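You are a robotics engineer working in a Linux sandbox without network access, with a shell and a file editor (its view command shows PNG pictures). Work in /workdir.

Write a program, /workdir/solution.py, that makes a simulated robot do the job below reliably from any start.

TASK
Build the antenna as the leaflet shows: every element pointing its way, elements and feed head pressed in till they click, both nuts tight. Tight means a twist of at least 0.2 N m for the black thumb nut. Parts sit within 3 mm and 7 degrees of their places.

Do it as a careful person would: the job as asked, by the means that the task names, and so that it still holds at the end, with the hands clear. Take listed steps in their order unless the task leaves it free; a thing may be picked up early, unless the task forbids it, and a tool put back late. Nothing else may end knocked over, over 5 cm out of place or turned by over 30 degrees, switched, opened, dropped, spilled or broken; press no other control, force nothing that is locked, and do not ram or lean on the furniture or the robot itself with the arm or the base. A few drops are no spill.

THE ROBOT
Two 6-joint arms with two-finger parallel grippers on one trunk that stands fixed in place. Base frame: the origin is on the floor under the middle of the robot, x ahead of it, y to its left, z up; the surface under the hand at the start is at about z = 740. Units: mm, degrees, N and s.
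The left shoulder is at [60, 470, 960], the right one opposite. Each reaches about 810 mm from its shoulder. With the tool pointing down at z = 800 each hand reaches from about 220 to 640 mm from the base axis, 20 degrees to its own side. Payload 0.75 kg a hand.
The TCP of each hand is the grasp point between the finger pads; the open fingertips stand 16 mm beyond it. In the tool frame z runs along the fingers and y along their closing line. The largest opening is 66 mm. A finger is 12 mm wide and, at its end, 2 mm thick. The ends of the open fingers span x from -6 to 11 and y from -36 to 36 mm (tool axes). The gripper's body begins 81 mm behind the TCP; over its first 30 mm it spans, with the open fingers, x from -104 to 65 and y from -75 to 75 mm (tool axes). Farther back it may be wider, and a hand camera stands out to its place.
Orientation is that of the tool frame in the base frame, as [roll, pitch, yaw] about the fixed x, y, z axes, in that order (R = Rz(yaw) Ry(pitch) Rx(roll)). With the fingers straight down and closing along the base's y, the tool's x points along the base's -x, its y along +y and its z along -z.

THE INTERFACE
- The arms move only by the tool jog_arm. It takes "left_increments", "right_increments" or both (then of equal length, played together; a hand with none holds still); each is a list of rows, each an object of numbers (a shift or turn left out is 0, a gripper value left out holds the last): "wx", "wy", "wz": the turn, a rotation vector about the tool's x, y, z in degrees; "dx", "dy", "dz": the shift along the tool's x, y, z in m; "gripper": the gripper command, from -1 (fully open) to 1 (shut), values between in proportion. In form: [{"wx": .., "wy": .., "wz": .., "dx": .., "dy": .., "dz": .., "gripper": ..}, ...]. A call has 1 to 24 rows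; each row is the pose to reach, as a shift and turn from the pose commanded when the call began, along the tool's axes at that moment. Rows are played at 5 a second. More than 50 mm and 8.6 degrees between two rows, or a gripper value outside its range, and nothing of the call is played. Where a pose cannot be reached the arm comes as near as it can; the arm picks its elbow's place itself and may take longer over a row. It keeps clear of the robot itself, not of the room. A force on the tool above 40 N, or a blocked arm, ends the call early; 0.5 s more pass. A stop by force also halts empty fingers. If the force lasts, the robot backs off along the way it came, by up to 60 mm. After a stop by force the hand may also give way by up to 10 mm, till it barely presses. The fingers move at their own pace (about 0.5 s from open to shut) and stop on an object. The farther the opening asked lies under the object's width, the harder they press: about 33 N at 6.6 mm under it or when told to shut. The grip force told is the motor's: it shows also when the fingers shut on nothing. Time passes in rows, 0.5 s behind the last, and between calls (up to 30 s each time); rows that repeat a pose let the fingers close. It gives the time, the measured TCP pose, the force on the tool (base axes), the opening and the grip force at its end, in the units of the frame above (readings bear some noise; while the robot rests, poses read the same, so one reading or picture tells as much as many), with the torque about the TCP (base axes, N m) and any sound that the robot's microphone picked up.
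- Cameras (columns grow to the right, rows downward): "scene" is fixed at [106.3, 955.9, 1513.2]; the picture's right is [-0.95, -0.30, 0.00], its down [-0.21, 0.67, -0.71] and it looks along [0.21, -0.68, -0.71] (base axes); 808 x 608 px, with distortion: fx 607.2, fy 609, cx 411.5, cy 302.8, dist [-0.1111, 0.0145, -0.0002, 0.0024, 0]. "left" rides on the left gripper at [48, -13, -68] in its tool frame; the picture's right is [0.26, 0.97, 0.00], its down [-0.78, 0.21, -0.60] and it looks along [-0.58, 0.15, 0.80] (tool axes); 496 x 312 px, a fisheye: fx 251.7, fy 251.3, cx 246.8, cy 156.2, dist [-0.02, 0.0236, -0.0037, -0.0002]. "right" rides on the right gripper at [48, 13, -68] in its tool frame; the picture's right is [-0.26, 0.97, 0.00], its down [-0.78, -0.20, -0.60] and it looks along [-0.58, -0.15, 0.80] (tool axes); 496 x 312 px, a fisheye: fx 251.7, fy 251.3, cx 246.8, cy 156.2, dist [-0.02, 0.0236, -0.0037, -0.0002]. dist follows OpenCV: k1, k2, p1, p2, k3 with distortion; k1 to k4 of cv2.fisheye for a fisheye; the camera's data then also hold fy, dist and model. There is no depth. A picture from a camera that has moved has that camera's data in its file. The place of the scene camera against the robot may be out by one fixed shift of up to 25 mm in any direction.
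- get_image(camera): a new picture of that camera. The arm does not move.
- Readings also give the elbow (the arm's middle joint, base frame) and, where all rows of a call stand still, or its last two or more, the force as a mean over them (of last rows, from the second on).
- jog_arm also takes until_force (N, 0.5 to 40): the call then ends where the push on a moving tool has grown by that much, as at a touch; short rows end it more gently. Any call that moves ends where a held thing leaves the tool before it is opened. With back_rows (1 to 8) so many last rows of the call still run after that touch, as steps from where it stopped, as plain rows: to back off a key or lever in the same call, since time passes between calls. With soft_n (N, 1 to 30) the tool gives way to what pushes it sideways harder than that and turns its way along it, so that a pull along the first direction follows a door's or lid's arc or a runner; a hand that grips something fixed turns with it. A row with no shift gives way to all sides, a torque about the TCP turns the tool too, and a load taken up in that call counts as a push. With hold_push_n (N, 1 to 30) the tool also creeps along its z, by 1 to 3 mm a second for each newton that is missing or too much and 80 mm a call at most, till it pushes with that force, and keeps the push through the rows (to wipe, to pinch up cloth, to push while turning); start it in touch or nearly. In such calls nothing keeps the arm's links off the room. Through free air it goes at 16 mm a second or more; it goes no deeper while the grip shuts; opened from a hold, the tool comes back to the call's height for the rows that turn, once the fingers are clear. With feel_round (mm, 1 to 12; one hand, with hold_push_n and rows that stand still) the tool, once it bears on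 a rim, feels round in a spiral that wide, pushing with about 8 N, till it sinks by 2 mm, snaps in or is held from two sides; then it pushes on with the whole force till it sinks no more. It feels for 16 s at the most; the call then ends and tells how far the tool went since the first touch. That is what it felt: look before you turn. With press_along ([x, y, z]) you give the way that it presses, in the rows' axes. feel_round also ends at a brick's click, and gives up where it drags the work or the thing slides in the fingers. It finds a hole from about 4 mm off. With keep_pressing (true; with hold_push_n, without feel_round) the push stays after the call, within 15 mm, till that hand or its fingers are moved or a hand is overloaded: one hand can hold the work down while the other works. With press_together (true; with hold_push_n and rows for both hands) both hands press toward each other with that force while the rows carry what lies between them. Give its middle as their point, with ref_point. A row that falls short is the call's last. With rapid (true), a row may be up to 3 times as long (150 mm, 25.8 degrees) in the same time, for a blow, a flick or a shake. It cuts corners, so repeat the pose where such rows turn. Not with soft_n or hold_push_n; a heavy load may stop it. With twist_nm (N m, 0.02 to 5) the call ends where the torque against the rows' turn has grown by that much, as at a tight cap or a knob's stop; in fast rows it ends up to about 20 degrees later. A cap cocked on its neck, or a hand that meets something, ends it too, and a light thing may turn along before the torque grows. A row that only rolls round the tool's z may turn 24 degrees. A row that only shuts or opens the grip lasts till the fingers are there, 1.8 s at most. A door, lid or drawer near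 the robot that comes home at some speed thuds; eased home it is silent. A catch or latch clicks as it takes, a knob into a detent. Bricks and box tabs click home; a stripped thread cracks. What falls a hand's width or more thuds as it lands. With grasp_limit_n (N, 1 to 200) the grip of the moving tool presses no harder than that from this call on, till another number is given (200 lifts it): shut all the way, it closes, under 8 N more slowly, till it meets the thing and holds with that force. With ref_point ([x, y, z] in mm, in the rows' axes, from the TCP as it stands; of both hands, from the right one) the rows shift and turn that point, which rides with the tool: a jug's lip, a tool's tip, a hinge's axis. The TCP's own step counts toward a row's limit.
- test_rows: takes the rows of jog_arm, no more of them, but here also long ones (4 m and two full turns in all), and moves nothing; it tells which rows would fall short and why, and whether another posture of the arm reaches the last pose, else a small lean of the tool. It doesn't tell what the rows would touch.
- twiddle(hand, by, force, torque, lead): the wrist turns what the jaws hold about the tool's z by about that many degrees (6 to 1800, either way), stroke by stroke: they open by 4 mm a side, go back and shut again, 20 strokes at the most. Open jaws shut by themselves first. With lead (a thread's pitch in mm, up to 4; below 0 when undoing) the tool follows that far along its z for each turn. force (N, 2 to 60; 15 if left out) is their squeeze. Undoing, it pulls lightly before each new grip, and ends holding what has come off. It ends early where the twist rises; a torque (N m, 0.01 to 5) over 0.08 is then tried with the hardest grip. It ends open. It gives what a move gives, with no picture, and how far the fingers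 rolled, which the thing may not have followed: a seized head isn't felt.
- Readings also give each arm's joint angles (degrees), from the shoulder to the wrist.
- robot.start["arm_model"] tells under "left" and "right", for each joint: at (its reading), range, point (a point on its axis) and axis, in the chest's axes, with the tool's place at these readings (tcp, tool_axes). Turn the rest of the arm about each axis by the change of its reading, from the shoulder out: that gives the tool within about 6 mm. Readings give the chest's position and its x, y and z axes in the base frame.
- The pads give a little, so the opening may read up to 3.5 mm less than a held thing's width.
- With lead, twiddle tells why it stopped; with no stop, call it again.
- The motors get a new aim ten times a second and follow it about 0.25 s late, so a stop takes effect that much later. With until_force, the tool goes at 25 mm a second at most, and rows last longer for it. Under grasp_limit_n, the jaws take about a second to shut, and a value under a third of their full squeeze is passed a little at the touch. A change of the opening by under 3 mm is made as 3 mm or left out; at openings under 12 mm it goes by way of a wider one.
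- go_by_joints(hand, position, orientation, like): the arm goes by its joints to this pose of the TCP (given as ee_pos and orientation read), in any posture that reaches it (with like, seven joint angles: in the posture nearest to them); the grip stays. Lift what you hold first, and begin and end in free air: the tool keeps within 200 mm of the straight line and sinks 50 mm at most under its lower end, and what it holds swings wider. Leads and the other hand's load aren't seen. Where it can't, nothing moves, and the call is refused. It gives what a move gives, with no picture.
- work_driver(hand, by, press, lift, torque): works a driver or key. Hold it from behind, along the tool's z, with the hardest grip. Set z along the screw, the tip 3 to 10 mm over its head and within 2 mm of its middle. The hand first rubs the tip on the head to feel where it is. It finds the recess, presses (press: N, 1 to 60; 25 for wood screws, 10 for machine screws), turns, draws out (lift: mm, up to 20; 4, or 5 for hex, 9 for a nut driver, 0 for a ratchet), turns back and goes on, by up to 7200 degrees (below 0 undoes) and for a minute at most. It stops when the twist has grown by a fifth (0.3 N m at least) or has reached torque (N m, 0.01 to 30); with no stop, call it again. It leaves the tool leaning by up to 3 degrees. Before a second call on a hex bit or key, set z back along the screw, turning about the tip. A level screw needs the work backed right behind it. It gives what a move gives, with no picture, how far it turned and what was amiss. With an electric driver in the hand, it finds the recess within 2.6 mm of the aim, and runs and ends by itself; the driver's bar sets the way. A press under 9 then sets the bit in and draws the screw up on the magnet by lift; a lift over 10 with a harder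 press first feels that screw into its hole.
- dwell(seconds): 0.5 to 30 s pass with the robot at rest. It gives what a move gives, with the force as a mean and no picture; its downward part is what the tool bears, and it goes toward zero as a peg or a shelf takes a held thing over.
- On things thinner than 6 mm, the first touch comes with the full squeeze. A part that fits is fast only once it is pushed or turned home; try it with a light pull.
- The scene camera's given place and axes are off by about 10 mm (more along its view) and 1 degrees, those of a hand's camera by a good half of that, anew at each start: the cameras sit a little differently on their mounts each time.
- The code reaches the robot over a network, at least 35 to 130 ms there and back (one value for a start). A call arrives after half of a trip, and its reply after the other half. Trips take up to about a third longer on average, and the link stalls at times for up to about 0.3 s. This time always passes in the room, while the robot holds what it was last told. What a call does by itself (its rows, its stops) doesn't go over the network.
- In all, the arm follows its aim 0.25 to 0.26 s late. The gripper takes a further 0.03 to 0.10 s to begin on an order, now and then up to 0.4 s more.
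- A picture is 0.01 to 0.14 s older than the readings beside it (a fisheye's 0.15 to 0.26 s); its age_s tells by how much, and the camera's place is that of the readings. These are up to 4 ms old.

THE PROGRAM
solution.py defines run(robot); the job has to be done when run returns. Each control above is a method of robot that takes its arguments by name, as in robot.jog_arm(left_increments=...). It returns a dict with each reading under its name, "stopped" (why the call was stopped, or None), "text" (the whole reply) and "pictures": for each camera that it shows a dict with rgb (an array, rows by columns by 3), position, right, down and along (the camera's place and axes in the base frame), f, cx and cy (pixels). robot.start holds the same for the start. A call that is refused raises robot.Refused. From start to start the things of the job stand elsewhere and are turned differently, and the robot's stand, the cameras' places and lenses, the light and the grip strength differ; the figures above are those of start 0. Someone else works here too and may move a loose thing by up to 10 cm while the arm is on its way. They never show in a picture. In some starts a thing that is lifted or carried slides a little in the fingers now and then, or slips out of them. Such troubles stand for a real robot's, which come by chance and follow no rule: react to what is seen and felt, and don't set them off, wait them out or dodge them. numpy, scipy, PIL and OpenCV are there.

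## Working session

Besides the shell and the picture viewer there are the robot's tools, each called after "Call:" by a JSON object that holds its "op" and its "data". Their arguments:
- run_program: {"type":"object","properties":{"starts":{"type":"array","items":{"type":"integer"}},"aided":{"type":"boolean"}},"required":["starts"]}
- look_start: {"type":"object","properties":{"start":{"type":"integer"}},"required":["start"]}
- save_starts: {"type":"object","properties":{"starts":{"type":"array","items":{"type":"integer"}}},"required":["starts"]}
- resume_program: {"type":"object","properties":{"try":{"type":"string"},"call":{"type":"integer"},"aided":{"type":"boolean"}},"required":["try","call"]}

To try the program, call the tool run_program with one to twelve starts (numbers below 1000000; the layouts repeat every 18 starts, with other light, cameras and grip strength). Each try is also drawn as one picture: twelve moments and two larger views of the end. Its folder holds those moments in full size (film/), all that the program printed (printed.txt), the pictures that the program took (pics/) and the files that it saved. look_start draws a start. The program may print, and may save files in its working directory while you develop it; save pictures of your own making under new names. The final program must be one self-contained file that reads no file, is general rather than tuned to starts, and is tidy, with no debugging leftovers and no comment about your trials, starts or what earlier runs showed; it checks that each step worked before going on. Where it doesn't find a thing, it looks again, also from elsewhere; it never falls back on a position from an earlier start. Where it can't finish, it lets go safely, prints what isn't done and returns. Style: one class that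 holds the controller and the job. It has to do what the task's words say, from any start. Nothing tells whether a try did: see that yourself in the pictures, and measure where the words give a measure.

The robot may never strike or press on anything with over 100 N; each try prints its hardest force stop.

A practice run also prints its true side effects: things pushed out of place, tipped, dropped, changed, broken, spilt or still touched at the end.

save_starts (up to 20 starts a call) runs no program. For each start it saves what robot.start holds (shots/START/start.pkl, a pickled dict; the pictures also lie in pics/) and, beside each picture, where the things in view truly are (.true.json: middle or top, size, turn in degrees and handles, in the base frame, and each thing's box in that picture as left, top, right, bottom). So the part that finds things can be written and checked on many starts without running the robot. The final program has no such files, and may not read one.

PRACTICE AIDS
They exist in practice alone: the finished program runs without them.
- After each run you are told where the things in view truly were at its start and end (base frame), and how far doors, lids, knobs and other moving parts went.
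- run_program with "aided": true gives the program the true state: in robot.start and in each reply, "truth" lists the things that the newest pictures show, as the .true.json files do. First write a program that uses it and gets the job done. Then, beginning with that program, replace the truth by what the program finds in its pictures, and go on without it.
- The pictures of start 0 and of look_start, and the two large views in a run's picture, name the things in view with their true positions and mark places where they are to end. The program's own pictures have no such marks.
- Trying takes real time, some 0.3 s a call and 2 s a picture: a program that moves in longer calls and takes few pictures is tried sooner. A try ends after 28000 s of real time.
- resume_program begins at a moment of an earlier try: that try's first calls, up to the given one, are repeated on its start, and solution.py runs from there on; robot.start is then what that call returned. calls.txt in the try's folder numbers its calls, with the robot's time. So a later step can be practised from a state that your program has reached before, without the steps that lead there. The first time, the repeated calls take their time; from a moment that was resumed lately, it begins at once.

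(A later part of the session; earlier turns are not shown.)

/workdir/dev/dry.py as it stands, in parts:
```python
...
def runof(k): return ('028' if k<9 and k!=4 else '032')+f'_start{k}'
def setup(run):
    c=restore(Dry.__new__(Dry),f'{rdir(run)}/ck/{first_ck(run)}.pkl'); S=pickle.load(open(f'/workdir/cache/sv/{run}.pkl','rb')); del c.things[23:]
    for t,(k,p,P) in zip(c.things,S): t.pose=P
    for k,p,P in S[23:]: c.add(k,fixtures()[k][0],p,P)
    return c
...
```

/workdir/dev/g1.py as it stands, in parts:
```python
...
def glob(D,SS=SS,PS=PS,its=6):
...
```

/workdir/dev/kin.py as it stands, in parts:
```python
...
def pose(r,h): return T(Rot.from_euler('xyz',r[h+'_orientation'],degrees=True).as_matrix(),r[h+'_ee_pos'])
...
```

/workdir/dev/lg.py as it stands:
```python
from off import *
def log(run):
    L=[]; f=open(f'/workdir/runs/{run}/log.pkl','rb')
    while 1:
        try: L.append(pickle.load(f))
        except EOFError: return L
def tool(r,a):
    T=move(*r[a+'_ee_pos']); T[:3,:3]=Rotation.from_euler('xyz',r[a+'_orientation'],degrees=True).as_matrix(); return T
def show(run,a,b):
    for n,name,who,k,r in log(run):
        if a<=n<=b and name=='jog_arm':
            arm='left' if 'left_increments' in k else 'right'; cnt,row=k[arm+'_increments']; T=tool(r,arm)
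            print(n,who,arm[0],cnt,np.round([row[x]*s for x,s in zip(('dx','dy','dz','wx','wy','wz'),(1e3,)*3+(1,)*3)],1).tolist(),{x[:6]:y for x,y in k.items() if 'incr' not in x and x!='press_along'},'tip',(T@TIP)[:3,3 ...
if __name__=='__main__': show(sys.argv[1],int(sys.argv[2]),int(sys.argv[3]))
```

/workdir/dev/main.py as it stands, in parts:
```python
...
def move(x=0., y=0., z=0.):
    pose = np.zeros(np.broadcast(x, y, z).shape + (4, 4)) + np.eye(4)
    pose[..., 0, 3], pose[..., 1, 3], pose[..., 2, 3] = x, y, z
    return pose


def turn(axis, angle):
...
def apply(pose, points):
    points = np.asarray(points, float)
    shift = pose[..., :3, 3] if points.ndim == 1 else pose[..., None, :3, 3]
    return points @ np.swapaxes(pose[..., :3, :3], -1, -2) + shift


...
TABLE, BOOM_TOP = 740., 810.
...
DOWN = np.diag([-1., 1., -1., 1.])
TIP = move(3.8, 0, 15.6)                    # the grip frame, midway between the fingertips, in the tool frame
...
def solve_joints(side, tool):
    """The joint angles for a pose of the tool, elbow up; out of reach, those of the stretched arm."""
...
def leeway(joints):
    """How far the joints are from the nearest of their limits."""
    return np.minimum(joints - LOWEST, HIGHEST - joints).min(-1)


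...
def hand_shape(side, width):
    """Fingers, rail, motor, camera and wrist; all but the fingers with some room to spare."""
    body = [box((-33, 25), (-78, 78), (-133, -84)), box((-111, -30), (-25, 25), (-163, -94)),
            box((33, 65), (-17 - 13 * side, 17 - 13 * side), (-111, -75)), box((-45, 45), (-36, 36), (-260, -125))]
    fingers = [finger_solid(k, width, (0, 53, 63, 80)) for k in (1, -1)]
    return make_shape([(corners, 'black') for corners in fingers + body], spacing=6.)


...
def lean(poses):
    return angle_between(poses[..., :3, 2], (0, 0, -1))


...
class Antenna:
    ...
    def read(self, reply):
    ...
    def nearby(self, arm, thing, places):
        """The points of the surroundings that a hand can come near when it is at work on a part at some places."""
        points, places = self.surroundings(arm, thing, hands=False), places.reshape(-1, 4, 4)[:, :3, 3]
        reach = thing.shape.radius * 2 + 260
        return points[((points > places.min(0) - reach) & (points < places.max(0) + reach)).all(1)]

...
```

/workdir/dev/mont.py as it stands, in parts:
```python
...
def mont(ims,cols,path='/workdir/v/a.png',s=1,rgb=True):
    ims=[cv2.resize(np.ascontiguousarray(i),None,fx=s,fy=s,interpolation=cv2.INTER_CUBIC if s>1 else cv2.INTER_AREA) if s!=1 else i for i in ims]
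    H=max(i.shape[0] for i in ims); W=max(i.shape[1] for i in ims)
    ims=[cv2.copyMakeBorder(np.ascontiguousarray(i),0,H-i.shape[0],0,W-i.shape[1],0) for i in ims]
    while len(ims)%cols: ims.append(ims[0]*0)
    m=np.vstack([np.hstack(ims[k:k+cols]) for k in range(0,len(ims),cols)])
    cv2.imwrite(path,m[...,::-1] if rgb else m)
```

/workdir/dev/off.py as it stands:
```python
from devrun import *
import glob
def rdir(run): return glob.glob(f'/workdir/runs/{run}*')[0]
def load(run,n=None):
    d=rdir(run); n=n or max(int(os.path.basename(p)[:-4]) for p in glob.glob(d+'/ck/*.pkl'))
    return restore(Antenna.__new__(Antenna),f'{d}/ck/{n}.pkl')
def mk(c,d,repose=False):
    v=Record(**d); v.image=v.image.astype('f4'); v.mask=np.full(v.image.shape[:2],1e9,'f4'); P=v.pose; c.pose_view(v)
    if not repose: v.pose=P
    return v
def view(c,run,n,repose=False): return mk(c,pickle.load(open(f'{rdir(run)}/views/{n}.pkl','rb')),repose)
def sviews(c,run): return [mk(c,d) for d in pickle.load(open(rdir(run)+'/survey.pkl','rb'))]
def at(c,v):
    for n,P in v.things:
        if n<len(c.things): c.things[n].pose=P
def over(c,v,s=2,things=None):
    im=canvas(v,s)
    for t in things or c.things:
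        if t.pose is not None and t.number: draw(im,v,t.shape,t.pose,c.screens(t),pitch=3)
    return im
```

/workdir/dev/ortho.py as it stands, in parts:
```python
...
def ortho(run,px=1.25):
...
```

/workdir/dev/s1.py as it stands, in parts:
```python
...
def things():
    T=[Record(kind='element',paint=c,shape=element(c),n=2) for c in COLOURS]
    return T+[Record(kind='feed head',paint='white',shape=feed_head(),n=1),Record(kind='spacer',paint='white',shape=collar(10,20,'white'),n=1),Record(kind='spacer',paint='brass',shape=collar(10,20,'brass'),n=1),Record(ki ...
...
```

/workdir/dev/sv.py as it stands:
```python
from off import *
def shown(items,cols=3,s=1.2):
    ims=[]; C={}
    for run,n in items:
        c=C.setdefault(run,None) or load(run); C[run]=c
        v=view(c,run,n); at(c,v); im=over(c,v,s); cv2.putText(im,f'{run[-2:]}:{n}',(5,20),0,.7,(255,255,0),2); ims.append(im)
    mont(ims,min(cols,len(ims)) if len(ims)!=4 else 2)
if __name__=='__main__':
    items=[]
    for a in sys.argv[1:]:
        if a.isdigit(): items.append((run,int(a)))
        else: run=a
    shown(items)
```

```bash
cd /workdir/runs; grep -n "" 036_start60/notes.txt | sed -n '/step 4 blue/,$p' | cut -c1-230 | head -30; grep -n "relocate" 036_start60/notes.txt | head -12; echo; grep -n "" 036_start64/notes.txt | grep -B14 -A8 "blue element slipped" | cut -c1-260
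```

```text
137:== ck 496 step 4 blue element t=1074 real=1532 cpu=279 view=78
138: #496 route purple element13 70.0 
139:  relocate purple element13 [603.9, 45.5, 750.7, -90.0, 5.0, -135.1]
140:  relocated False [603.9, 45.5, 750.7, -90.0, 5.0, -135.1]
141:!! the purple element cannot be brought to its place
142: #496 route purple element13 70.0 
143:  relocate purple element13 [603.9, 45.5, 750.7, -90.0, 5.0, -135.1]
144:  relocated False [603.9, 45.5, 750.7, -90.0, 5.0, -135.1]
145:!! the purple element cannot be brought to its place
146: #496 route purple element13 70.0 
147:  relocate purple element13 [603.9, 45.5, 750.7, -90.0, 5.0, -135.1]
148:  relocated False [603.9, 45.5, 750.7, -90.0, 5.0, -135.1]
149:!! the purple element cannot be brought to its place
150: #496 route purple element13 70.0 
151:  relocate purple element13 [603.9, 45.5, 750.7, -90.0, 5.0, -135.1]
152:  relocated False [603.9, 45.5, 750.7, -90.0, 5.0, -135.1]
153:!! the purple element cannot be brought to its place
154: #496 route purple element13 70.0 
155:  relocate purple element13 [603.9, 45.5, 750.7, -90.0, 5.0, -135.1]
156:  relocated False [603.9, 45.5, 750.7, -90.0, 5.0, -135.1]
157:!! the purple element cannot be brought to its place
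158: #496 route purple element13 70.0 
159:  relocate purple element13 [603.9, 45.5, 750.7, -90.0, 5.0, -135.1]
160:  relocated False [603.9, 45.5, 750.7, -90.0, 5.0, -135.1]
161:!! the purple element cannot be brought to its place
162: #496 route purple element13 70.0 
163:  relocate purple element13 [603.9, 45.5, 750.7, -90.0, 5.0, -135.1]
164:  relocated False [603.9, 45.5, 750.7, -90.0, 5.0, -135.1]
165:!! the purple element cannot be brought to its place
166: #496 route purple element13 70.0 
3:  relocate yellow element6 [519.7, 348.6, 749.9, -90.0, 3.0, 39.9]
7:  relocated True [514.4, 533.0, 749.3, -90.0, 2.4, 45.2]
8:  relocate blue element10 [497.7, 130.5, 751.4, -90.0, -2.7, -109.5]
12:  relocated True [369.7, -2.4, 749.4, -90.0, 3.4, -89.8]
13:  relocate purple element13 [604.6, 53.8, 750.9, -90.0, 5.9, -112.3]
17:  relocate purple element13 [605.3, 53.6, 750.0, -90.0, 5.1, -113.1]
20:  relocate purple element13 [600.4, 56.7, 756.4, 47.0, 7.1, -130.0]
25:  relocate orange element4 [391.9, 149.0, 750.5, -90.0, 2.4, 92.3]
29:  relocated True [507.4, 407.5, 749.3, -90.0, 2.0, -44.8]
30:  relocate green element8 [353.8, 268.9, 750.3, -90.0, 3.5, -110.8]
34:  relocated True [324.1, 204.9, 749.4, -90.0, 2.8, -89.8]
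35:  relocate white feed head19 [538.1, 282.5, 751.2, 90.0, -0.0, 67.4]

342:  v149 load own [0.0, 0.0, 0.1, 0.0, 0.1, -0.1] sc 0.68/50 
343:   site [0.1, 0.2, 0.1, 0.2, 0.0, 0.1] sc 0.87/353
344:   #1284 jog_arm hold_p=12 feel_r=3 the left went: [-0.1, 0.0, -1.1] | heard: snap | stopped in row 5 (left hand): sank
345:   feel [-0.2, -0.4, 16.5, -0.1, -0.0, -0.4] -> [0.3, -0.3, 0.4, -0.3, -0.7, -0.0] True 16.7
346:   press held calls 0 [-0.1 -0.2 -0. ] SNAP 
347:  v150 inspect [0.3, 0.3, 0.1, -0.0, 0.3, 0.3] sc 0.83/115
348:== ck 1290 step 14 green element t=2584 real=2730 cpu=158 view=150
349: #1290 route blue element10 22.3 l w8 p[20.0, 3.7, -0.0] z[-0.26, 0.97, -0.0] y[0.0, -0.0, -1.0] r w8 p[50.8, -5.4, 1.4] z[-0.5, -0.84, 0.22] y[0.0, 0.3, 1.0] l w18 p[0.0, 0.0, -3.0] z[0.0, 0.0, -1.0] y[0.0, -1.0, 0.0] 
350:  v151 confirm True [0.6, 0.2, -0.1, -0.0, -0.2, -0.1] head 0.2 flat 0.94/105 free 0.94 last 0.94/105
351:  v152 confirm True [-0.2, -0.1, 0.1, 0.0, 0.1, 0.1] head 0.2 flat 0.90/239 free 0.90 last 0.92/133
352:  #1302 grip left 6.6 moved [-0.1, -0.2, -0.2, 0.0, -0.1, -0.0]
353: #1303 route blue element10 18.7 l w8 p[20.8, 4.1, -0.0] z[-0.25, 0.97, -0.0] y[0.0, -0.0, -1.0] r w8 p[50.8, -5.4, 1.4] z[-0.5, -0.84, 0.22] y[0.0, -0.3, -1.0] l w18 p[0.0, 0.0, -3.0] z[0.0, 0.0, -1.0] y[0.0, -1.0, 0.0] 
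354:   #1305 jog_arm stopped in row 8 (left hand): the held thing left the tool
355:!! the left arm was stopped: stopped in row 8 (left hand): the held thing left the tool; the commanded pose is now the measured one
356:!! the blue element slipped out of the left hand
357:  search blue element10 ...
358:   #1306 jog_arm heard: thud, thud
359:!! the blue element is not to be found
360:!! there is no blue element at hand
361:  search blue element10 ...
362:  search blue element10 [506.6, 280.0, 854.7, -90.0, 9.1, -81.1]
363: #1519 route blue element10 34.7 l w8 p[21.0, 7.7, -2.1] z[0.0, 0.97, -0.26] y[0.0, 0.3, 1.0] r w8 p[50.8, 0.0, 5.6] z[-0.5, 0.0, 0.87] y[0.0, -1.0, 0.0] l w18 p[0.0, 0.0, -3.0] z[0.0, 0.0, -1.0] y[0.0, -1.0, 0.0] ASKEW
364:  v217 confirm False [0.7, -4.4, 1.5, 21.0, -71.1, 37.9] head 93.8 flat 0.20/96 free 0.39 last 0.38/100
```

```bash
cd /workdir/dev; export OMP_NUM_THREADS=1 OPENBLAS_NUM_THREADS=1; python3 lg.py 036_start64 1300 1309 | cut -c1-230; grep -n "BENCH =\|BENCH,\|^TABLE\|FLOOR" main.py | head -5; cd ../runs; for s in 56 57 62 64; do grep -B3 -A4 "held thing left the tool$" 036_start$s/notes.txt | cut -c1-200; echo; done
```

```text
1300 follow l 2 [2.3, -0.9, 0.8, -0.0, 0.3, 0.1] {} tip [624.1, 583.9, 743.4] J [9.5, 48.7, 74.4, 8.3, 40.3, -18.7] F [-4, 0, 1] 17.2 
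1301 follow l 2 [-7.5, -1.6, -13.4, 0.2, -1.1, -0.0] {} tip [622.1, 582.9, 743.0] J [9.4, 48.7, 74.3, 8.4, 41.0, -18.5] F [1, 0, -2] 17.2 
1302 set_fingers l 3 [0.0, 0.0, 0.0, 0.0, 0.0, 0.0] {} tip [622.2, 582.7, 743.2] J [9.4, 48.6, 74.4, 8.4, 40.8, -18.6] F [3, 1, 0] 6.6 
1303 follow l 7 [-14.7, 0.7, -39.8, 0.1, -0.4, -0.2] {} tip [621.3, 581.0, 777.8] J [9.2, 45.0, 73.8, 7.8, 45.7, -18.2] F [-2, 0, -4] 6.4 
1304 follow l 24 [365.6, -363.7, -293.4, 28.4, 70.1, -52.9] {} tip [362.1, 55.3, 963.3] J [-34.9, 17.2, 105.4, -75.2, 52.7, -61.2] F [1, -1, 2] 6.4 
1305 follow l 9 [-41.9, 28.7, 98.9, 4.5, 6.5, -27.9] {} tip [335.6, -3.7, 876.4] J [-44.4, 29.9, 110.2, -107.7, 45.2, -58.6] F [2, 0, 1] 0.0 STOP
1306 follow l 24 [74.2, 71.5, -8.0, -45.6, -61.6, 89.9] {} tip [283.0, -13.7, 954.7] J [-64.6, 40.9, 44.9, -0.8, 95.9, -65.0] F [-5, 10, -3] 66.0 
1307 follow l 3 [-3.3, 1.1, -4.5, -0.8, -1.9, 0.0] {} tip [287.8, -13.4, 958.4] J [-65.0, 41.2, 43.7, 1.6, 96.5, -65.2] F [-5, 11, -3] 66.0 
184:TABLE, BOOM_TOP = 740., 810.
185:FLOOR = TABLE - BOOM_TOP
186:BENCH = ((-275, 260), (-730, 400))           # where things may lie, from the red end's stud
224:    return make_shape([(box((-35, 35), (-312, -12), (FLOOR, FLOOR + 8)), 'black')], spacing=6)
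229:    solids += [(box((-12, 12), (-12 - place, 12 - place), (FLOOR + 8, -20)), 'metal') for place in (68, 252)]
  v138 confirm True [0.0, -0.1, -0.1, -0.0, -0.1, -0.1] head 0.3 flat 0.87/238 free 0.87 last 0.87/134
  #1137 grip right 6.4 moved [0.1, -1.7, -0.5, 0.2, 0.1, -0.1]
 #1138 route purple element12 11.1 r w8 p[31.3, 0.5, 0.3] z[0.26, 0.84, 0.48] y[0.0, 0.5, -0.9] l w18 p[0.0, 0.0, 0.0] z[0.0, 0.0, -1.0] y[0.0, -1.0, 0.0] 
   #1139 jog_arm stopped in row 10 (right hand): the held thing left the tool
!! the right arm was stopped: stopped in row 10 (right hand): the held thing left the tool; the commanded pose is now the measured one
!! the purple element slipped out of the right hand
  search purple element12 ...
  search purple element12 [497.0, -108.7, 749.8, 90.0, 4.6, -104.2]

  v48 confirm True [-0.3, 1.0, 0.3, -0.0, 0.5, -0.9] head 1.3 flat 0.84/203 free 0.84 last 0.90/100
  #257 grip left 6.7 moved [-0.8, -0.3, -0.1, 0.1, -0.2, -0.0]
 #258 route orange element4 19.6 l w8 p[42.6, 8.5, -0.0] z[0.0, 1.0, -0.0] y[0.0, -0.0, -1.0] r w8 p[70.0, -6.9, 4.0] z[0.0, -0.87, 0.5] y[0.0, 0.5, 0.9] l w18 p[0.0, 0.0, -3.0] z[0.0, 0.0, -1.0] y[0.
   #259 jog_arm stopped in row 6 (left hand): the held thing left the tool
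!! the left arm was stopped: stopped in row 6 (left hand): the held thing left the tool; the commanded pose is now the measured one
!! the orange element slipped out of the left hand
  search orange element4 ...
  search orange element4 [376.2, 235.2, 751.4, -90.0, 1.0, -73.6]

  v110 inspect [-0.4, -0.8, -0.9, 0.1, -0.1, 0.0] sc 0.84/54
   stroke left 13 32.0
   #987 jog_arm twist_=0.15 stopped in row 8 (left hand): the torque grew by the amount asked
   #1003 jog_arm stopped in row 2 (left hand): the held thing left the tool
!! the left arm was stopped: stopped in row 2 (left hand): the held thing left the tool; the commanded pose is now the measured one
   stroke left 13 32.0
   #1009 jog_arm twist_=0.15 stopped in row 3 (left hand): the torque grew by the amount asked
   wring True idle 0.06 [0.28, 0.29, 0.21, 0.1, 0.12, 0.15, 0.26, 0.24, 0.28, 0.38] 24.1

  v59 confirm True [-0.1, -0.1, 0.1, 0.0, 0.0, 0.2] head -0.1 flat 0.85/103 free 0.86 last 0.86/103
  v60 confirm True [-0.3, -0.7, -0.3, -0.0, 0.4, 0.0] head 0.6 flat 0.76/245 free 0.76 last 0.82/141
  #386 grip right 6.6 moved [-0.9, -0.3, -0.8, 0.0, -0.1, -0.0]
   #387 jog_arm stopped in row 7 (right hand): the held thing left the tool
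!! the right arm was stopped: stopped in row 7 (right hand): the held thing left the tool; the commanded pose is now the measured one
!! the green element slipped out of the right hand
  search green element9 ...
  search green element9 [384.6, -27.2, 749.1, -90.0, 3.3, 76.7]
--
  v64 confirm True [0.4, -1.5, 0.3, 0.0, -0.1, 1.3] head 0.1 flat 0.81/274 free 0.81 last 0.87/161
  #402 grip right 6.6 moved [0.9, -0.7, -0.1, 0.2, 0.2, 0.0]
 #403 route green element9 10.5 r w8 p[55.1, 2.2, -0.0] z[0.26, 0.97, -0.0] y[0.0, -0.0, -1.0] l w18 p[0.0, 0.0, 0.0] z[0.0, 0.0, -1.0] y[0.0, -1.0, 0.0] 
   #405 jog_arm stopped in row 7 (right hand): the held thing left the tool
!! the right arm was stopped: stopped in row 7 (right hand): the held thing left the tool; the commanded pose is now the measured one
!! the green element slipped out of the right hand
  search green element9 ...
  search green element9 [317.2, -50.8, 748.8, -90.0, -5.4, -118.8]
--
  v152 confirm True [-0.2, -0.1, 0.1, 0.0, 0.1, 0.1] head 0.2 flat 0.90/239 free 0.90 last 0.92/133
  #1302 grip left 6.6 moved [-0.1, -0.2, -0.2, 0.0, -0.1, -0.0]
 #1303 route blue element10 18.7 l w8 p[20.8, 4.1, -0.0] z[-0.25, 0.97, -0.0] y[0.0, -0.0, -1.0] r w8 p[50.8, -5.4, 1.4] z[-0.5, -0.84, 0.22] y[0.0, -0.3, -1.0] l w18 p[0.0, 0.0, -3.0] z[0.0, 0.0, -1.
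   #1305 jog_arm stopped in row 8 (left hand): the held thing left the tool
!! the left arm was stopped: stopped in row 8 (left hand): the held thing left the tool; the commanded pose is now the measured one
!! the blue element slipped out of the left hand
  search blue element10 ...
   #1306 jog_arm heard: thud, thud
```

```bash
cd /workdir/runs; sed -n 13,24p 036_start60/notes.txt | cut -c1-260; cd ../dev; cat why.py; cat ortho.py | head -30; grep -c "slipped out" ../runs/03[0-9]*/notes.txt | grep -v ":0"
```

```text
  relocate purple element13 [604.6, 53.8, 750.9, -90.0, 5.9, -112.3]
  v35 confirm True [-0.4, 0.9, 0.2, 0.0, 0.4, -0.6] head 0.1 flat 0.84/81 free 0.84 last 0.84/81
  v36 confirm True [0.4, 0.1, 0.5, 0.0, 0.4, -0.1] head 0.1 flat 0.81/195 free 0.81 last 0.79/114
!! the left hand missed the purple element
  relocate purple element13 [605.3, 53.6, 750.0, -90.0, 5.1, -113.1]
  v37 confirm False [-1.5, -6.4, -5.7, 137.5, 10.3, -19.3] head -0.4 flat 0.27/81 free 0.56 last 0.57/81
!! the purple element cannot be brought to its place
  relocate purple element13 [600.4, 56.7, 756.4, 47.0, 7.1, -130.0]
  search purple element13 ...
  search purple element13 [603.9, 45.5, 750.7, -90.0, 5.0, -135.1]
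  v39 confirm False [7.0, 3.2, -10.6, -136.3, -0.1, -7.0] head 1.0 flat 0.79/156 free 0.75 last 0.75/156
!! the purple element cannot be brought to its place
from dry import *
def why(k,n):
    c=setup(runof(k)); t=c.things[n]; print(k,nm(t),P6(t.pose),'cap',apply(t.pose,(t.shape.corners[:,0].max(),0,0)).round(),'reach %.0f'%c.reach_cost(t),[(o.kind,o.pose[:2,3].round().tolist(),P6(o.pose)[5]) for o in c.things[2:] if o is not t and norm(o.pose[:2,3]-t.pose[:2,3])<130])
    for arm in c.arms:
        pts=c.nearby(arm,t,t.pose); W=stances(t,t.grasps); C=W['cost']+c.posture_costs(arm,W['width'],t.pose@W['pose']); idx=np.argwhere(np.isfinite(C)); R=[]
        for i,j in idx:
            g=W[i,j]; own=clearance(hand_shape(arm.side,round(g['width']+5)),g['pose'],t.shape.cloud,2)
            R.append((own,clearance(hand_shape(arm.side,round(g['width']+GAPE)),t.pose@g['pose'],pts,7),C[i,j],g['width'],t.grasps[i]['width'],lean(t.pose@g['pose']),j,g['pose'][0,3]))
        R=np.array(R).reshape(-1,8); print(' ',arm.name,len(R)); print(R[np.argsort(-np.minimum(R[:,0],R[:,1]))[:4]].round(1))
if __name__=='__main__':
    for a in sys.argv[1:]: why(*map(int,a.split(':')))
from off import *
import json
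def first_ck(run): return min(int(os.path.basename(p)[:-4]) for p in glob.glob(rdir(run)+'/ck/*.pkl'))
def ortho(run,px=1.25):
    c=load(run,first_ck(run)); V=[view(c,run,n,True) for n in range(1,c.nv+1)]; bx,by=c.boom.pose[:2,3]
    xs=np.arange(bx+270,bx-300,-px); ys=np.arange(by+420,by-750,-px)
    cells=np.stack(np.meshgrid(xs,ys,[TABLE+9],indexing='ij'),-1)[:,:,0]; tot=0; W=1e-30
    for v in V:
        a=apply(inv(v.pose),cells.reshape(-1,3)); w=(in_sight(v,a)*(100*(v.pose[2,3]-TABLE)/(a**2).sum(1))**14).reshape(cells.shape[:2]+(1,))
        tot=tot+w*v.gain*sample(v.image,project(v,a.reshape(cells.shape))); W=W+w
    im=np.clip(tot/W*130,0,255).astype('u1')
    for t in c.things[1:]:
        if t.pose is None: continue
        for e in t.shape.edges[t.shape.edges[:,19]>=0]:
            q=apply(t.pose,e[:6].reshape(2,3)); p=np.c_[(ys[0]-q[:,1])/px,(xs[0]-q[:,0])/px].round().astype(int)
            if t.loose and t.kind!='upper boom' and e[19]>1: continue
            cv2.line(im,tuple(p[0].tolist()),tuple(p[1].tolist()),(255,0,255) if t.loose else (0,255,255),1)
    cv2.putText(im,run,(5,20),0,.7,(255,255,0),2); return im
def check(run):
    c=load(run,first_ck(run)); k=int(run.split('start')[1])%18; T=[e for f in glob.glob(f'/workdir/shots/{k}/pics/*.true.json') for e in json.load(open(f))['things']]; out=[]; seen=set()
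    for e in T:
        if str(e['centre']) in seen: continue
        seen.add(str(e['centre'])); S=[t for t in c.things if t.loose and t.pose is not None and t.kind.split()[-1] in e['name'] and (t.paint in e['name'] or t.paint=='many')]
        if not S: continue
        d=min(norm(apply(t.pose,t.shape.middle)-e['centre']) for t in S)
        if d>3: out.append(f"{e['name']} {e['centre']} {d:.0f}")
    print(run,out,[(nm(t),P6(t.pose)) for t in c.things if t.loose and t.kind!='element' and t.pose is not None and abs(t.pose[2,2]-1)>.002 and not(t.kind=='spacer' and t.pose[2,2]<-.998)])
if __name__=='__main__':
    if sys.argv[1]=='c':
        for r in sys.argv[2:]: check(r)
../runs/030_start0/notes.txt:1
../runs/030_start1/notes.txt:1
../runs/030_start3/notes.txt:1
../runs/033_start20/notes.txt:4
../runs/033_start21/notes.txt:1
../runs/035_start38/notes.txt:1
../runs/035_start42/notes.txt:1
../runs/035_start43/notes.txt:2
../runs/035_start45/notes.txt:1
../runs/035_start47/notes.txt:1
../runs/035_start48/notes.txt:1
../runs/035_start51/notes.txt:2
../runs/035_start53/notes.txt:1
../runs/036_start56/notes.txt:1
../runs/036_start57/notes.txt:1
../runs/036_start64/notes.txt:3
```

View /workdir/runs/036_start62/film.png

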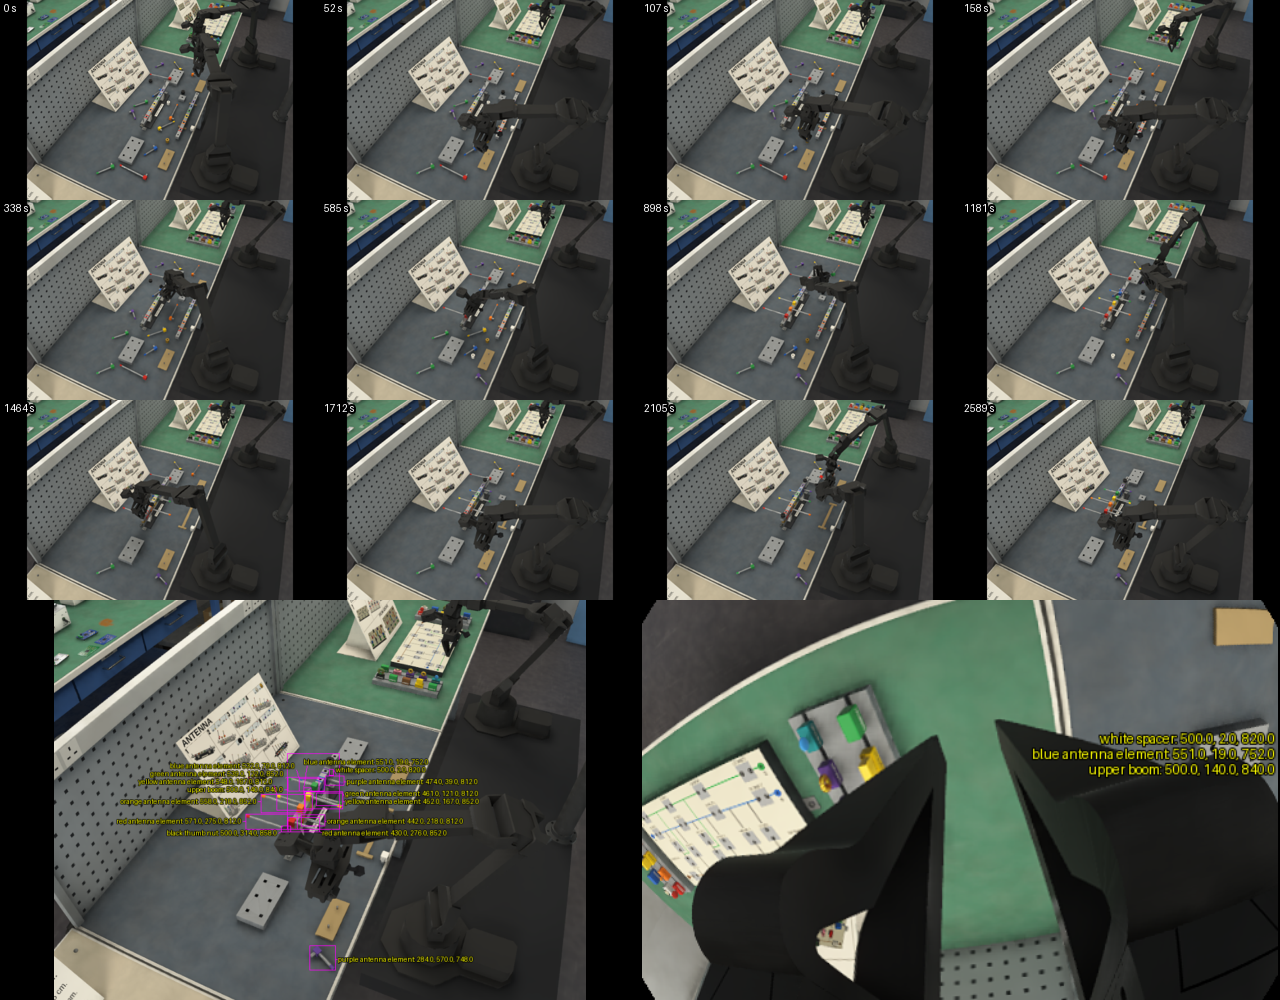

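```bash
cd /workdir/dev; export OMP_NUM_THREADS=1 OPENBLAS_NUM_THREADS=1; cat dry.py | head -20; cat > o2.py <<'E'
from ortho import *
ims=[]
for run in sys.argv[1:]:
    im=ortho(run,.625); ims.append(im[40:640,700:1500])
mont(ims,2)
E
python3 o2.py 036_start62 036_start60; python3 why.py 8:10 8:11 6:13
```

```text
from off import *
def first_ck(run): return min(int(os.path.basename(p)[:-4]) for p in glob.glob(rdir(run)+'/ck/*.pkl'))
class Dry(Antenna):
    def pick(s,arm,t,g,stance):
        arm.load,arm.grasp=t,g; s.log.append(f'p{arm.name[0]}'+('*' if stance['width']>g['width'] else '')+'%.0f'%lean(t.pose@g['pose'])); t.pose=move(z=40)@t.pose
    def hand_over(s,giver,g):
        k=s.other(giver); k.load,k.grasp,giver.load=giver.load,g,None; s.log.append('h')
    def lay_down(s,arm,goal):
        arm.load.pose=s.bedded(arm.load,goal); arm.load=None; s.log.append('L%s'%goal[:2,3].round().astype(int).tolist())
    def search(s,t,v=()): raise RuntimeError('missing')
def runof(k): return ('028' if k<9 and k!=4 else '032')+f'_start{k}'
def setup(run):
    c=restore(Dry.__new__(Dry),f'{rdir(run)}/ck/{first_ck(run)}.pkl'); S=pickle.load(open(f'/workdir/cache/sv/{run}.pkl','rb')); del c.things[23:]
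    for t,(k,p,P) in zip(c.things,S): t.pose=P
    for k,p,P in S[23:]: c.add(k,fixtures()[k][0],p,P)
    return c
def dry(run,upto=None):
    c=setup(run); c.steps=c.leaflet_steps(); out=[]; t0=time.time(); c.allot(); t1=time.time()
    for step in c.steps:
        c.log=[]; P=step.part.pose
8 blue element10 [536.0, -5.9, 758.9, -90.0, 11.6, 60.0] cap [571.  55. 744.] reach inf [('element', [522.0, -127.0], -0.1), ('spacer', [452.0, 74.0], 0.4), ('nut', [644.0, -74.0], 0.3)]
  left 698
[[ 0.6 -2.6 26.7 19.7  8.  50.8  1.  21.3]
 [ 0.9 -2.6 54.4 43.   8.  39.9  6.  20.6]
 [ 0.5 -2.6 54.5 43.   8.  39.9  6.  20.6]
 [ 2.  -2.6 27.5 31.3  8.  39.9  4.  20.6]]
  right 182
[[ 1.7 -2.6 38.4 19.7  8.  45.5  2.  31.8]
 [ 2.  -2.7 37.2 19.7  8.  45.5  2.  31.1]
 [-0.8 -2.7 33.7 19.7  8.  45.5  2.  22.5]
 [-0.8 -2.8 22.8 19.7  8.  45.5  2.  21.8]]
8 blue element11 [391.4, 412.3, 750.6, -90.0, 4.2, 57.0] cap [430. 473. 745.] reach 2 [('spacer', [351.0, 341.0], -0.1), ('rack', [503.0, 474.0], -0.2), ('tray', [313.0, 449.0], -0.1)]
  left 3434
[[ 2.   4.5 21.8  8.   8.  31.5  0.  32. ]
 [ 2.   7.  31.5 31.3  8.  18.3  4.  31.4]
 [ 2.   7.  16.3 19.7  8.  18.3  2.  31.4]
 [ 2.   7.  16.3 19.7  8.  18.3  1.  31.4]]
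  right 0
[]
6 purple element13 [270.6, 595.7, 750.6, -90.0, 5.6, 97.0] cap [263. 655. 745.] reach 4 [('element', [350.0, 526.0], 86.7), ('tray', [253.0, 502.0], 0.2)]
  left 2008
[[ 2.   7.   4.2  8.   8.   5.6  0.  31. ]
 [ 2.   7.  34.   8.   8.  30.5  0.  31. ]
 [ 2.   7.  21.2  8.   8.  30.5  0.  31. ]
 [ 2.   7.  24.9  8.   8.  30.5  0.  31. ]]
  right 0
[]
```

View /workdir/v/a.png

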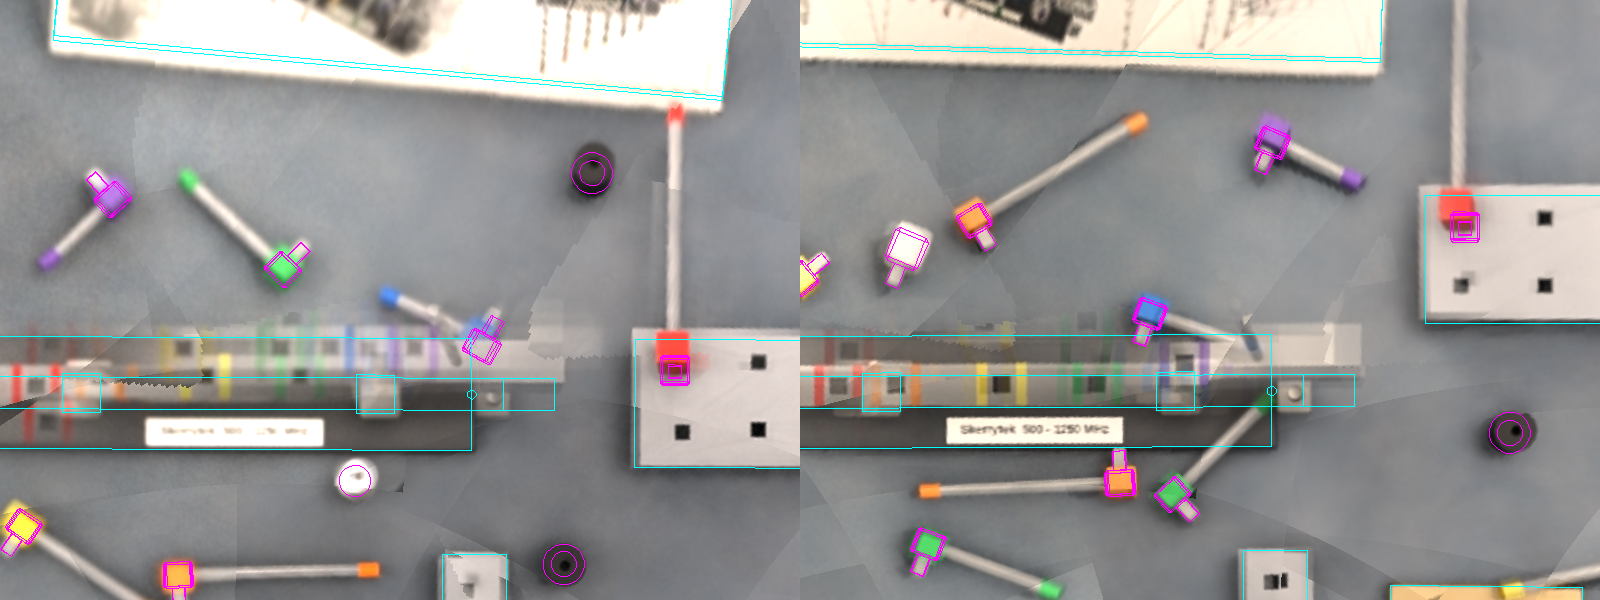

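```bash
cd /workdir/dev; export OMP_NUM_THREADS=1 OPENBLAS_NUM_THREADS=1; cat > ms.py <<'E'
from lg import *
import re
for d in sorted(glob.glob('/workdir/runs/03[3-9]_*')+glob.glob('/workdir/runs/04*')):
    run=d.split('/')[-1]
    if not os.path.exists(d+'/log.pkl'): continue
    L=[x for x in log(run) if x[1]=='jog_arm']
    if 'missed' not in open(d+'/notes.txt').read(): continue
    N=[l.strip() for l in open(d+'/notes.txt') if 'missed' in l]; k=0
    for a,b in zip(L,L[1:]):
        if a[2]==b[2]=='set_fingers':
            arm='left' if 'left_increments' in a[3] else 'right'
            if arm+'_increments' in b[3] and a[3][arm+'_increments'][1]['gripper']==1:
                T=tool(a[4],arm)@TIP; print(run,a[0],N[k][3:] if k<len(N) else '',a[4][arm+'_gripper_width'],T[:3,3].round().tolist(),'lean',lean(T).round(),'open before',L[L.index(a)-1][4][arm+'_gripper_width']); k+=1
E
python3 ms.py; python3 sv.py 036_start60 35 36 37 39
```

```text
035_start38 949 the left hand missed the red element 0.0 [322.0, -1.0, 893.0] lean 78.0 open before 27.4
035_start42 150 the left hand missed the purple element 16.8 [601.0, 53.0, 750.0] lean 40.0 open before 52.1
035_start42 1592 the right hand missed the white feed head 0.0 [344.0, -7.0, 879.0] lean 78.0 open before 16.4
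035_start42 1610 the right hand missed the white feed head 0.0 [331.0, -0.0, 876.0] lean 75.0 open before 16.8
035_start42 1627 the right hand missed the white feed head 0.0 [347.0, -8.0, 879.0] lean 53.0 open before 16.4
035_start42 1638 the right hand missed the white feed head 0.0 [350.0, -6.0, 879.0] lean 79.0 open before 17.1
035_start42 1659 the right hand missed the white feed head 32.9 [349.0, 1.0, 885.0] lean 61.0 open before 33.2
035_start43 395 the right hand missed the green element 22.8 [438.0, -249.0, 766.0] lean 45.0 open before 37.0
035_start43 409 the right hand missed the green element 23.9 [441.0, -249.0, 768.0] lean 46.0 open before 36.8
035_start47 174 the right hand missed the white feed head 0.0 [442.0, -111.0, 750.0] lean 17.0 open before 29.0
035_start47 684 the left hand missed the blue element 0.0 [339.0, -1.0, 900.0] lean 80.0 open before 16.6
035_start47 698 the left hand missed the blue element 0.0 [376.0, 4.0, 893.0] lean 27.0 open before 16.9
035_start47 710 the left hand missed the blue element 0.0 [379.0, -2.0, 890.0] lean 55.0 open before 16.9
035_start47 722 the left hand missed the blue element 0.0 [327.0, 2.0, 883.0] lean 28.0 open before 16.9
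035_start47 734 the left hand missed the blue element 0.0 [376.0, 7.0, 907.0] lean 50.0 open before 16.9
035_start50 1091 the left hand missed the yellow element 0.0 [332.0, 1.0, 872.0] lean 48.0 open before 16.8
035_start50 1105 the left hand missed the yellow element 1.3 [378.0, 15.0, 889.0] lean 20.0 open before 17.0
035_start50 1123 the left hand missed the yellow element 0.0 [316.0, 3.0, 859.0] lean 54.0 open before 17.3
035_start50 1136 the left hand missed the yellow element 3.5 [367.0, 5.0, 883.0] lean 21.0 open before 17.0
035_start50 1154 the left hand missed the yellow element 1.3 [382.0, 11.0, 887.0] lean 21.0 open before 17.4
035_start50 1167 the left hand missed the yellow element 0.0 [316.0, 4.0, 861.0] lean 54.0 open before 17.3
035_start50 1183 the left hand missed the yellow element 3.2 [366.0, 8.0, 878.0] lean 23.0 open before 17.0
035_start50 1194 the left hand missed the yellow element 2.1 [366.0, 15.0, 888.0] lean 53.0 open before 17.3
036_start57 533 the left hand missed the purple element 24.0 [311.0, 476.0, 762.0] lean 17.0 open before 36.8
036_start58 122 the left hand missed the red element 11.8 [481.0, 407.0, 744.0] lean 11.0 open before 16.8
036_start60 150 the left hand missed the purple element 16.8 [600.0, 53.0, 749.0] lean 40.0 open before 52.0
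```

View /workdir/v/a.png

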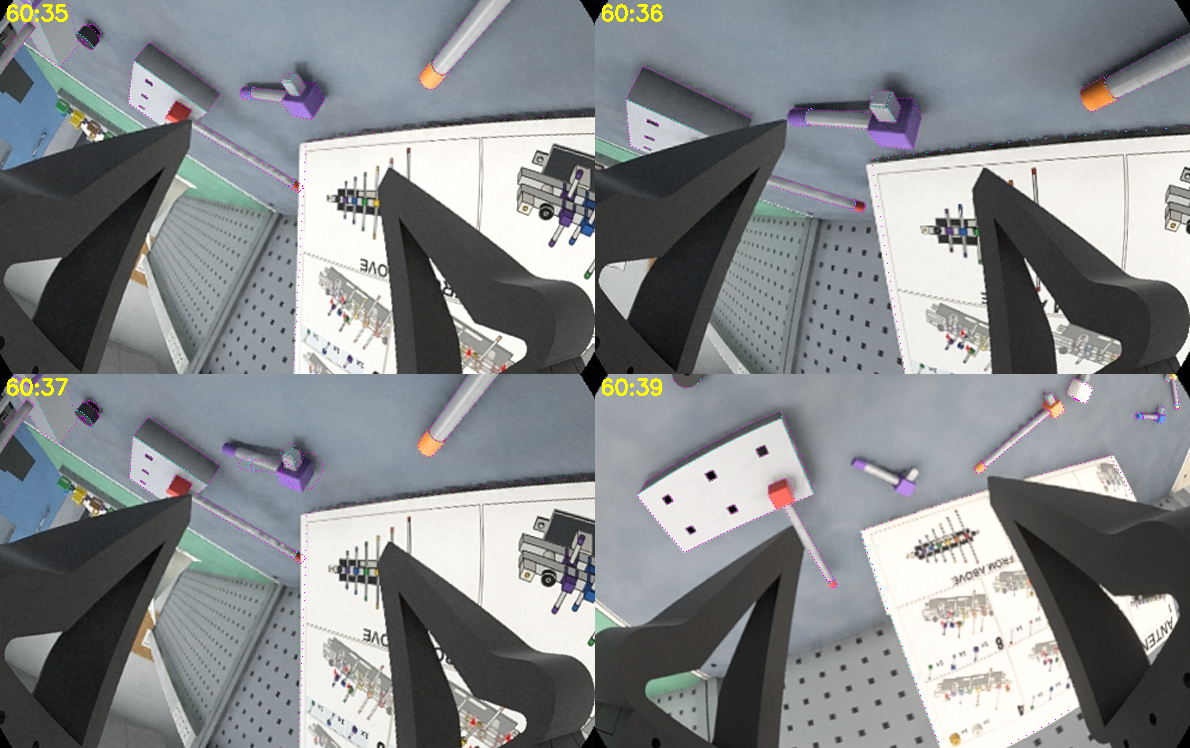

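```bash
cd /workdir/dev; export OMP_NUM_THREADS=1 OPENBLAS_NUM_THREADS=1; sed -n '/^def finger_solid/,/^def finger_mask/p' main.py | head -40; sed -n '/^def element/,/^def spacer/p' main.py;  sed -n '/^def lower_boom/,/^def upper_boom/p' main.py; sed -n '/^def stand/,/^def /p' main.py
cat > ex8.py <<'E'
from dry import *
c=setup(runof(8)); t=c.things[10]
def clr(shape,pose,points,limit=8.):
    local = (points - pose[:3, 3]) @ pose[:3, :3]; out=[]
    for planes, (low, high) in zip(shape.planes, shape.bounds):
        near = local[((local > low - limit) & (local < high + limit)).all(1)]
        out.append((near @ planes[:, :3].T + planes[:, 3]).max(1).min(initial=limit))
    return np.array(out)
rod=t.pose[:3,0]; az=np.degrees(np.arctan2(rod[1],rod[0]))
for arm in c.arms:
    pts=c.nearby(arm,t,t.pose); pts=pts[norm(pts-t.pose[:3,3],axis=1)<330]; R=[]
    for along in (0,21,35,50,68):
        p=apply(t.pose,(along,0,0)); p[2]=max(TABLE+2,p[2]-5)
        d,l,s=(a.ravel() for a in np.meshgrid(np.arange(-180,180,10),np.arange(15,66,5),np.arange(0,360,15)))
        P=move(*p)@turn('z',d)@turn('y',-l)@turn('z',s)@DOWN
        ok=leeway(solve_joints(arm.side,P@inv(TIP)))>3
        for i in np.nonzero(ok)[0]:
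            y=P[i,:3,1]; ask=np.degrees(np.arcsin(abs(y@rod))); tilt=np.degrees(np.arcsin(abs(y[2])))
            q=clr(hand_shape(arm.side,0),P[i],pts); R.append((q.min(),along,d[i],l[i],s[i],ask,tilt,q.argmin()))
    R=np.array(R); print(arm.name,len(R))
    for lo,hi in ((0,20),(20,45),(45,60),(60,90)):
        S=R[(R[:,5]>=lo)&(R[:,5]<hi)]; print(lo,hi,(S[:,0]>1).sum()); print(S[np.argsort(-S[:,0])[:4]].round(1))
E
python3 ex8.py
```

```text
def finger_solid(side, width, depths):
    """A finger between some of its cross sections."""
    return np.array([(x, side * (width / 2 + y), -depth) for depth in depths for x, y in FINGER[depth]])


def finger_outline(width):
    """The edges of the open fingers that the hand's own camera sees against the bench."""
    marks = []
    for side in (-1, 1):
        def corner(x, y, depth):
            return np.array([x, side * (width / 2 - .18 + y), -depth])
        marks += [(corner(-4.2, 0, 0), corner(4.2, 0, 0), (0, -side, .3), 'black'),
                  (corner(-5.26, .1, 1), corner(-19.42, 4.04, 40), (0, -side, 0), 'black'),
                  (corner(5.19, 2.53, 1.5), corner(9.65, 12.46, 24), (1, 0, .5), 'black')]
    return make_shape([], marks)


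# ---------------------------------------------------------------- pictures: fitting shapes to their edges

def project(view, points):
    """Pixels of points given in the frame of a fisheye camera."""
    radius = np.hypot(points[..., 0], points[..., 1]) + 1e-9
    angle = np.minimum(np.arctan2(radius, points[..., 2]), 1.5)
    scale = angle * np.polyval([*view.dist[::-1], 1], angle ** 2) / radius
    return points[..., :2] * scale[..., None] * view.focal + view.centre


def rays(view, pixels):
    flat = (np.asarray(pixels, float) - view.centre) / view.focal
    radius = norm(flat, axis=-1, keepdims=True) + 1e-9
    angle = radius
    for _ in range(5):
        angle = radius / np.polyval([*view.dist[::-1], 1], angle ** 2)
    return np.concatenate([flat / radius * np.sin(angle), np.cos(angle)], -1)


def sample(image, pixels):
    grid = pixels.reshape(len(pixels), -1, 2).astype(np.float32)
    values = cv2.remap(image, grid, None, cv2.INTER_LINEAR, borderMode=cv2.BORDER_REPLICATE)
    return values.reshape(pixels.shape[:-1] + image.shape[2:])
def element(colour):
    end = LENGTHS[COLOURS.index(colour)] - 9
    return make_shape([(bevelled((9, 9, 8), 1.4), colour), (box((-3.9, 3.9), (-3.9, 3.9), (-20, -8)), 'metal'),
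                       (barrel(4, (9, end - 12), 12)[:, ::-1], 'metal'), (barrel(4.7, (end - 12, end), 12)[:, ::-1], colour)])


def feed_head():
    """Its shaded sides are no brighter than the bench, so its outline is treated like that of bare metal."""
    shape = make_shape([(bevelled((11, 11, 11), 2.5), 'metal'), (box((-3.9, 3.9), (-3.9, 3.9), (-25, -11)), 'metal')],
                       outline(ring(4.1, 11.8, 12), 'brass'))
    shape.patches = [(shape.patches[0][0], 'white'), shape.patches[1], (ring(2, 11.8, 4), 'brass')]
    return shape


def spacer(paint):
def lower_boom():
    studs = [(barrel(2.9, (0, STUD_TOP), 12) - [0, place, 0], 'metal') for place in (0, FAR_STUD)]
    return make_shape([(BOOM, 'metal')] + studs, boom_marks(SOCKETS))


def upper_boom():
def stand():
    solids = [(barrel(8, (16, 36), 12)[:, [0, 2, 1]] - [0, 0, 10], 'metal')]
    solids += [(box((-12, 12), (-12 - place, 12 - place), (FLOOR + 8, -20)), 'metal') for place in (68, 252)]
    solids += [(box((-10, 10), (-10 - place, 10 - place), (FLOOR, FLOOR + 5)), 'metal') for place in (2, 322)]
    return make_shape(solids)


def robot_base():
left 5411
0 20 0
[[ -9.   35.  -70.   30.  330.   19.   14.5   2. ]
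 [ -9.4  21.  -20.   55.  285.   10.6  52.3   0. ]
 [ -9.5  21.  -20.   55.  105.   10.6  52.3   1. ]
 [ -9.6  21.  -10.   55.   90.    1.5  55.    1. ]]
20 45 0
[[ -8.   50.  -70.   30.  345.   33.8   7.4   2. ]
 [ -8.3  50.  -30.   25.  120.   24.5  21.5   0. ]
 [ -9.1  50.  -60.   25.  150.   28.   12.2   2. ]
 [ -9.2  50.  -20.   25.  120.   32.8  21.5   0. ]]
45 60 0
[[ -4.2  68.  -70.   30.  255.   54.9  28.9   2. ]
 [ -7.   21.  -80.   45.   75.   54.4  43.1   4. ]
 [ -8.4  68.  -70.   35.  255.   53.5  33.6   3. ]
 [ -8.8  68.  -70.   30.    0.   48.6   0.    4. ]]
60 90 0
[[ -1.7  68.  -60.   25.  240.   62.   21.5   3. ]
 [ -4.   68.  -50.   25.  225.   67.8  17.4   3. ]
 [ -4.1  50.  -60.   25.  225.   76.9  17.4   0. ]
 [ -5.1  68.  -40.   25.  210.   72.8  12.2   3. ]]
right 1931
0 20 0
[[ -9.1   0.   50.   60.    0.    9.8   0.    1. ]
 [ -9.7  21.   70.   65.   30.   15.   26.9   4. ]
 [ -9.7   0.   30.   55.   60.    1.9  45.2   1. ]
 [ -9.7  21.   20.   55.  255.    5.3  52.3   0. ]]
20 45 0
[[ -8.5   0.   10.   65.  330.   43.8  26.9   0. ]
 [ -9.   21.   20.   65.  345.   40.1  13.6   0. ]
 [ -9.1   0.   20.   65.  345.   40.1  13.6   1. ]
 [ -9.2  21.   70.   40.  285.   33.   38.4   2. ]]
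45 60 0
[[ -8.7   0.   10.   65.  345.   48.3  13.6   0. ]
 [ -8.9   0.   10.   65.    0.   48.7   0.    1. ]
 [ -9.4   0.   10.   60.  345.   49.6  13.    1. ]
 [ -9.5   0.   10.   60.  330.   46.1  25.7   0. ]]
60 90 0
[]
```

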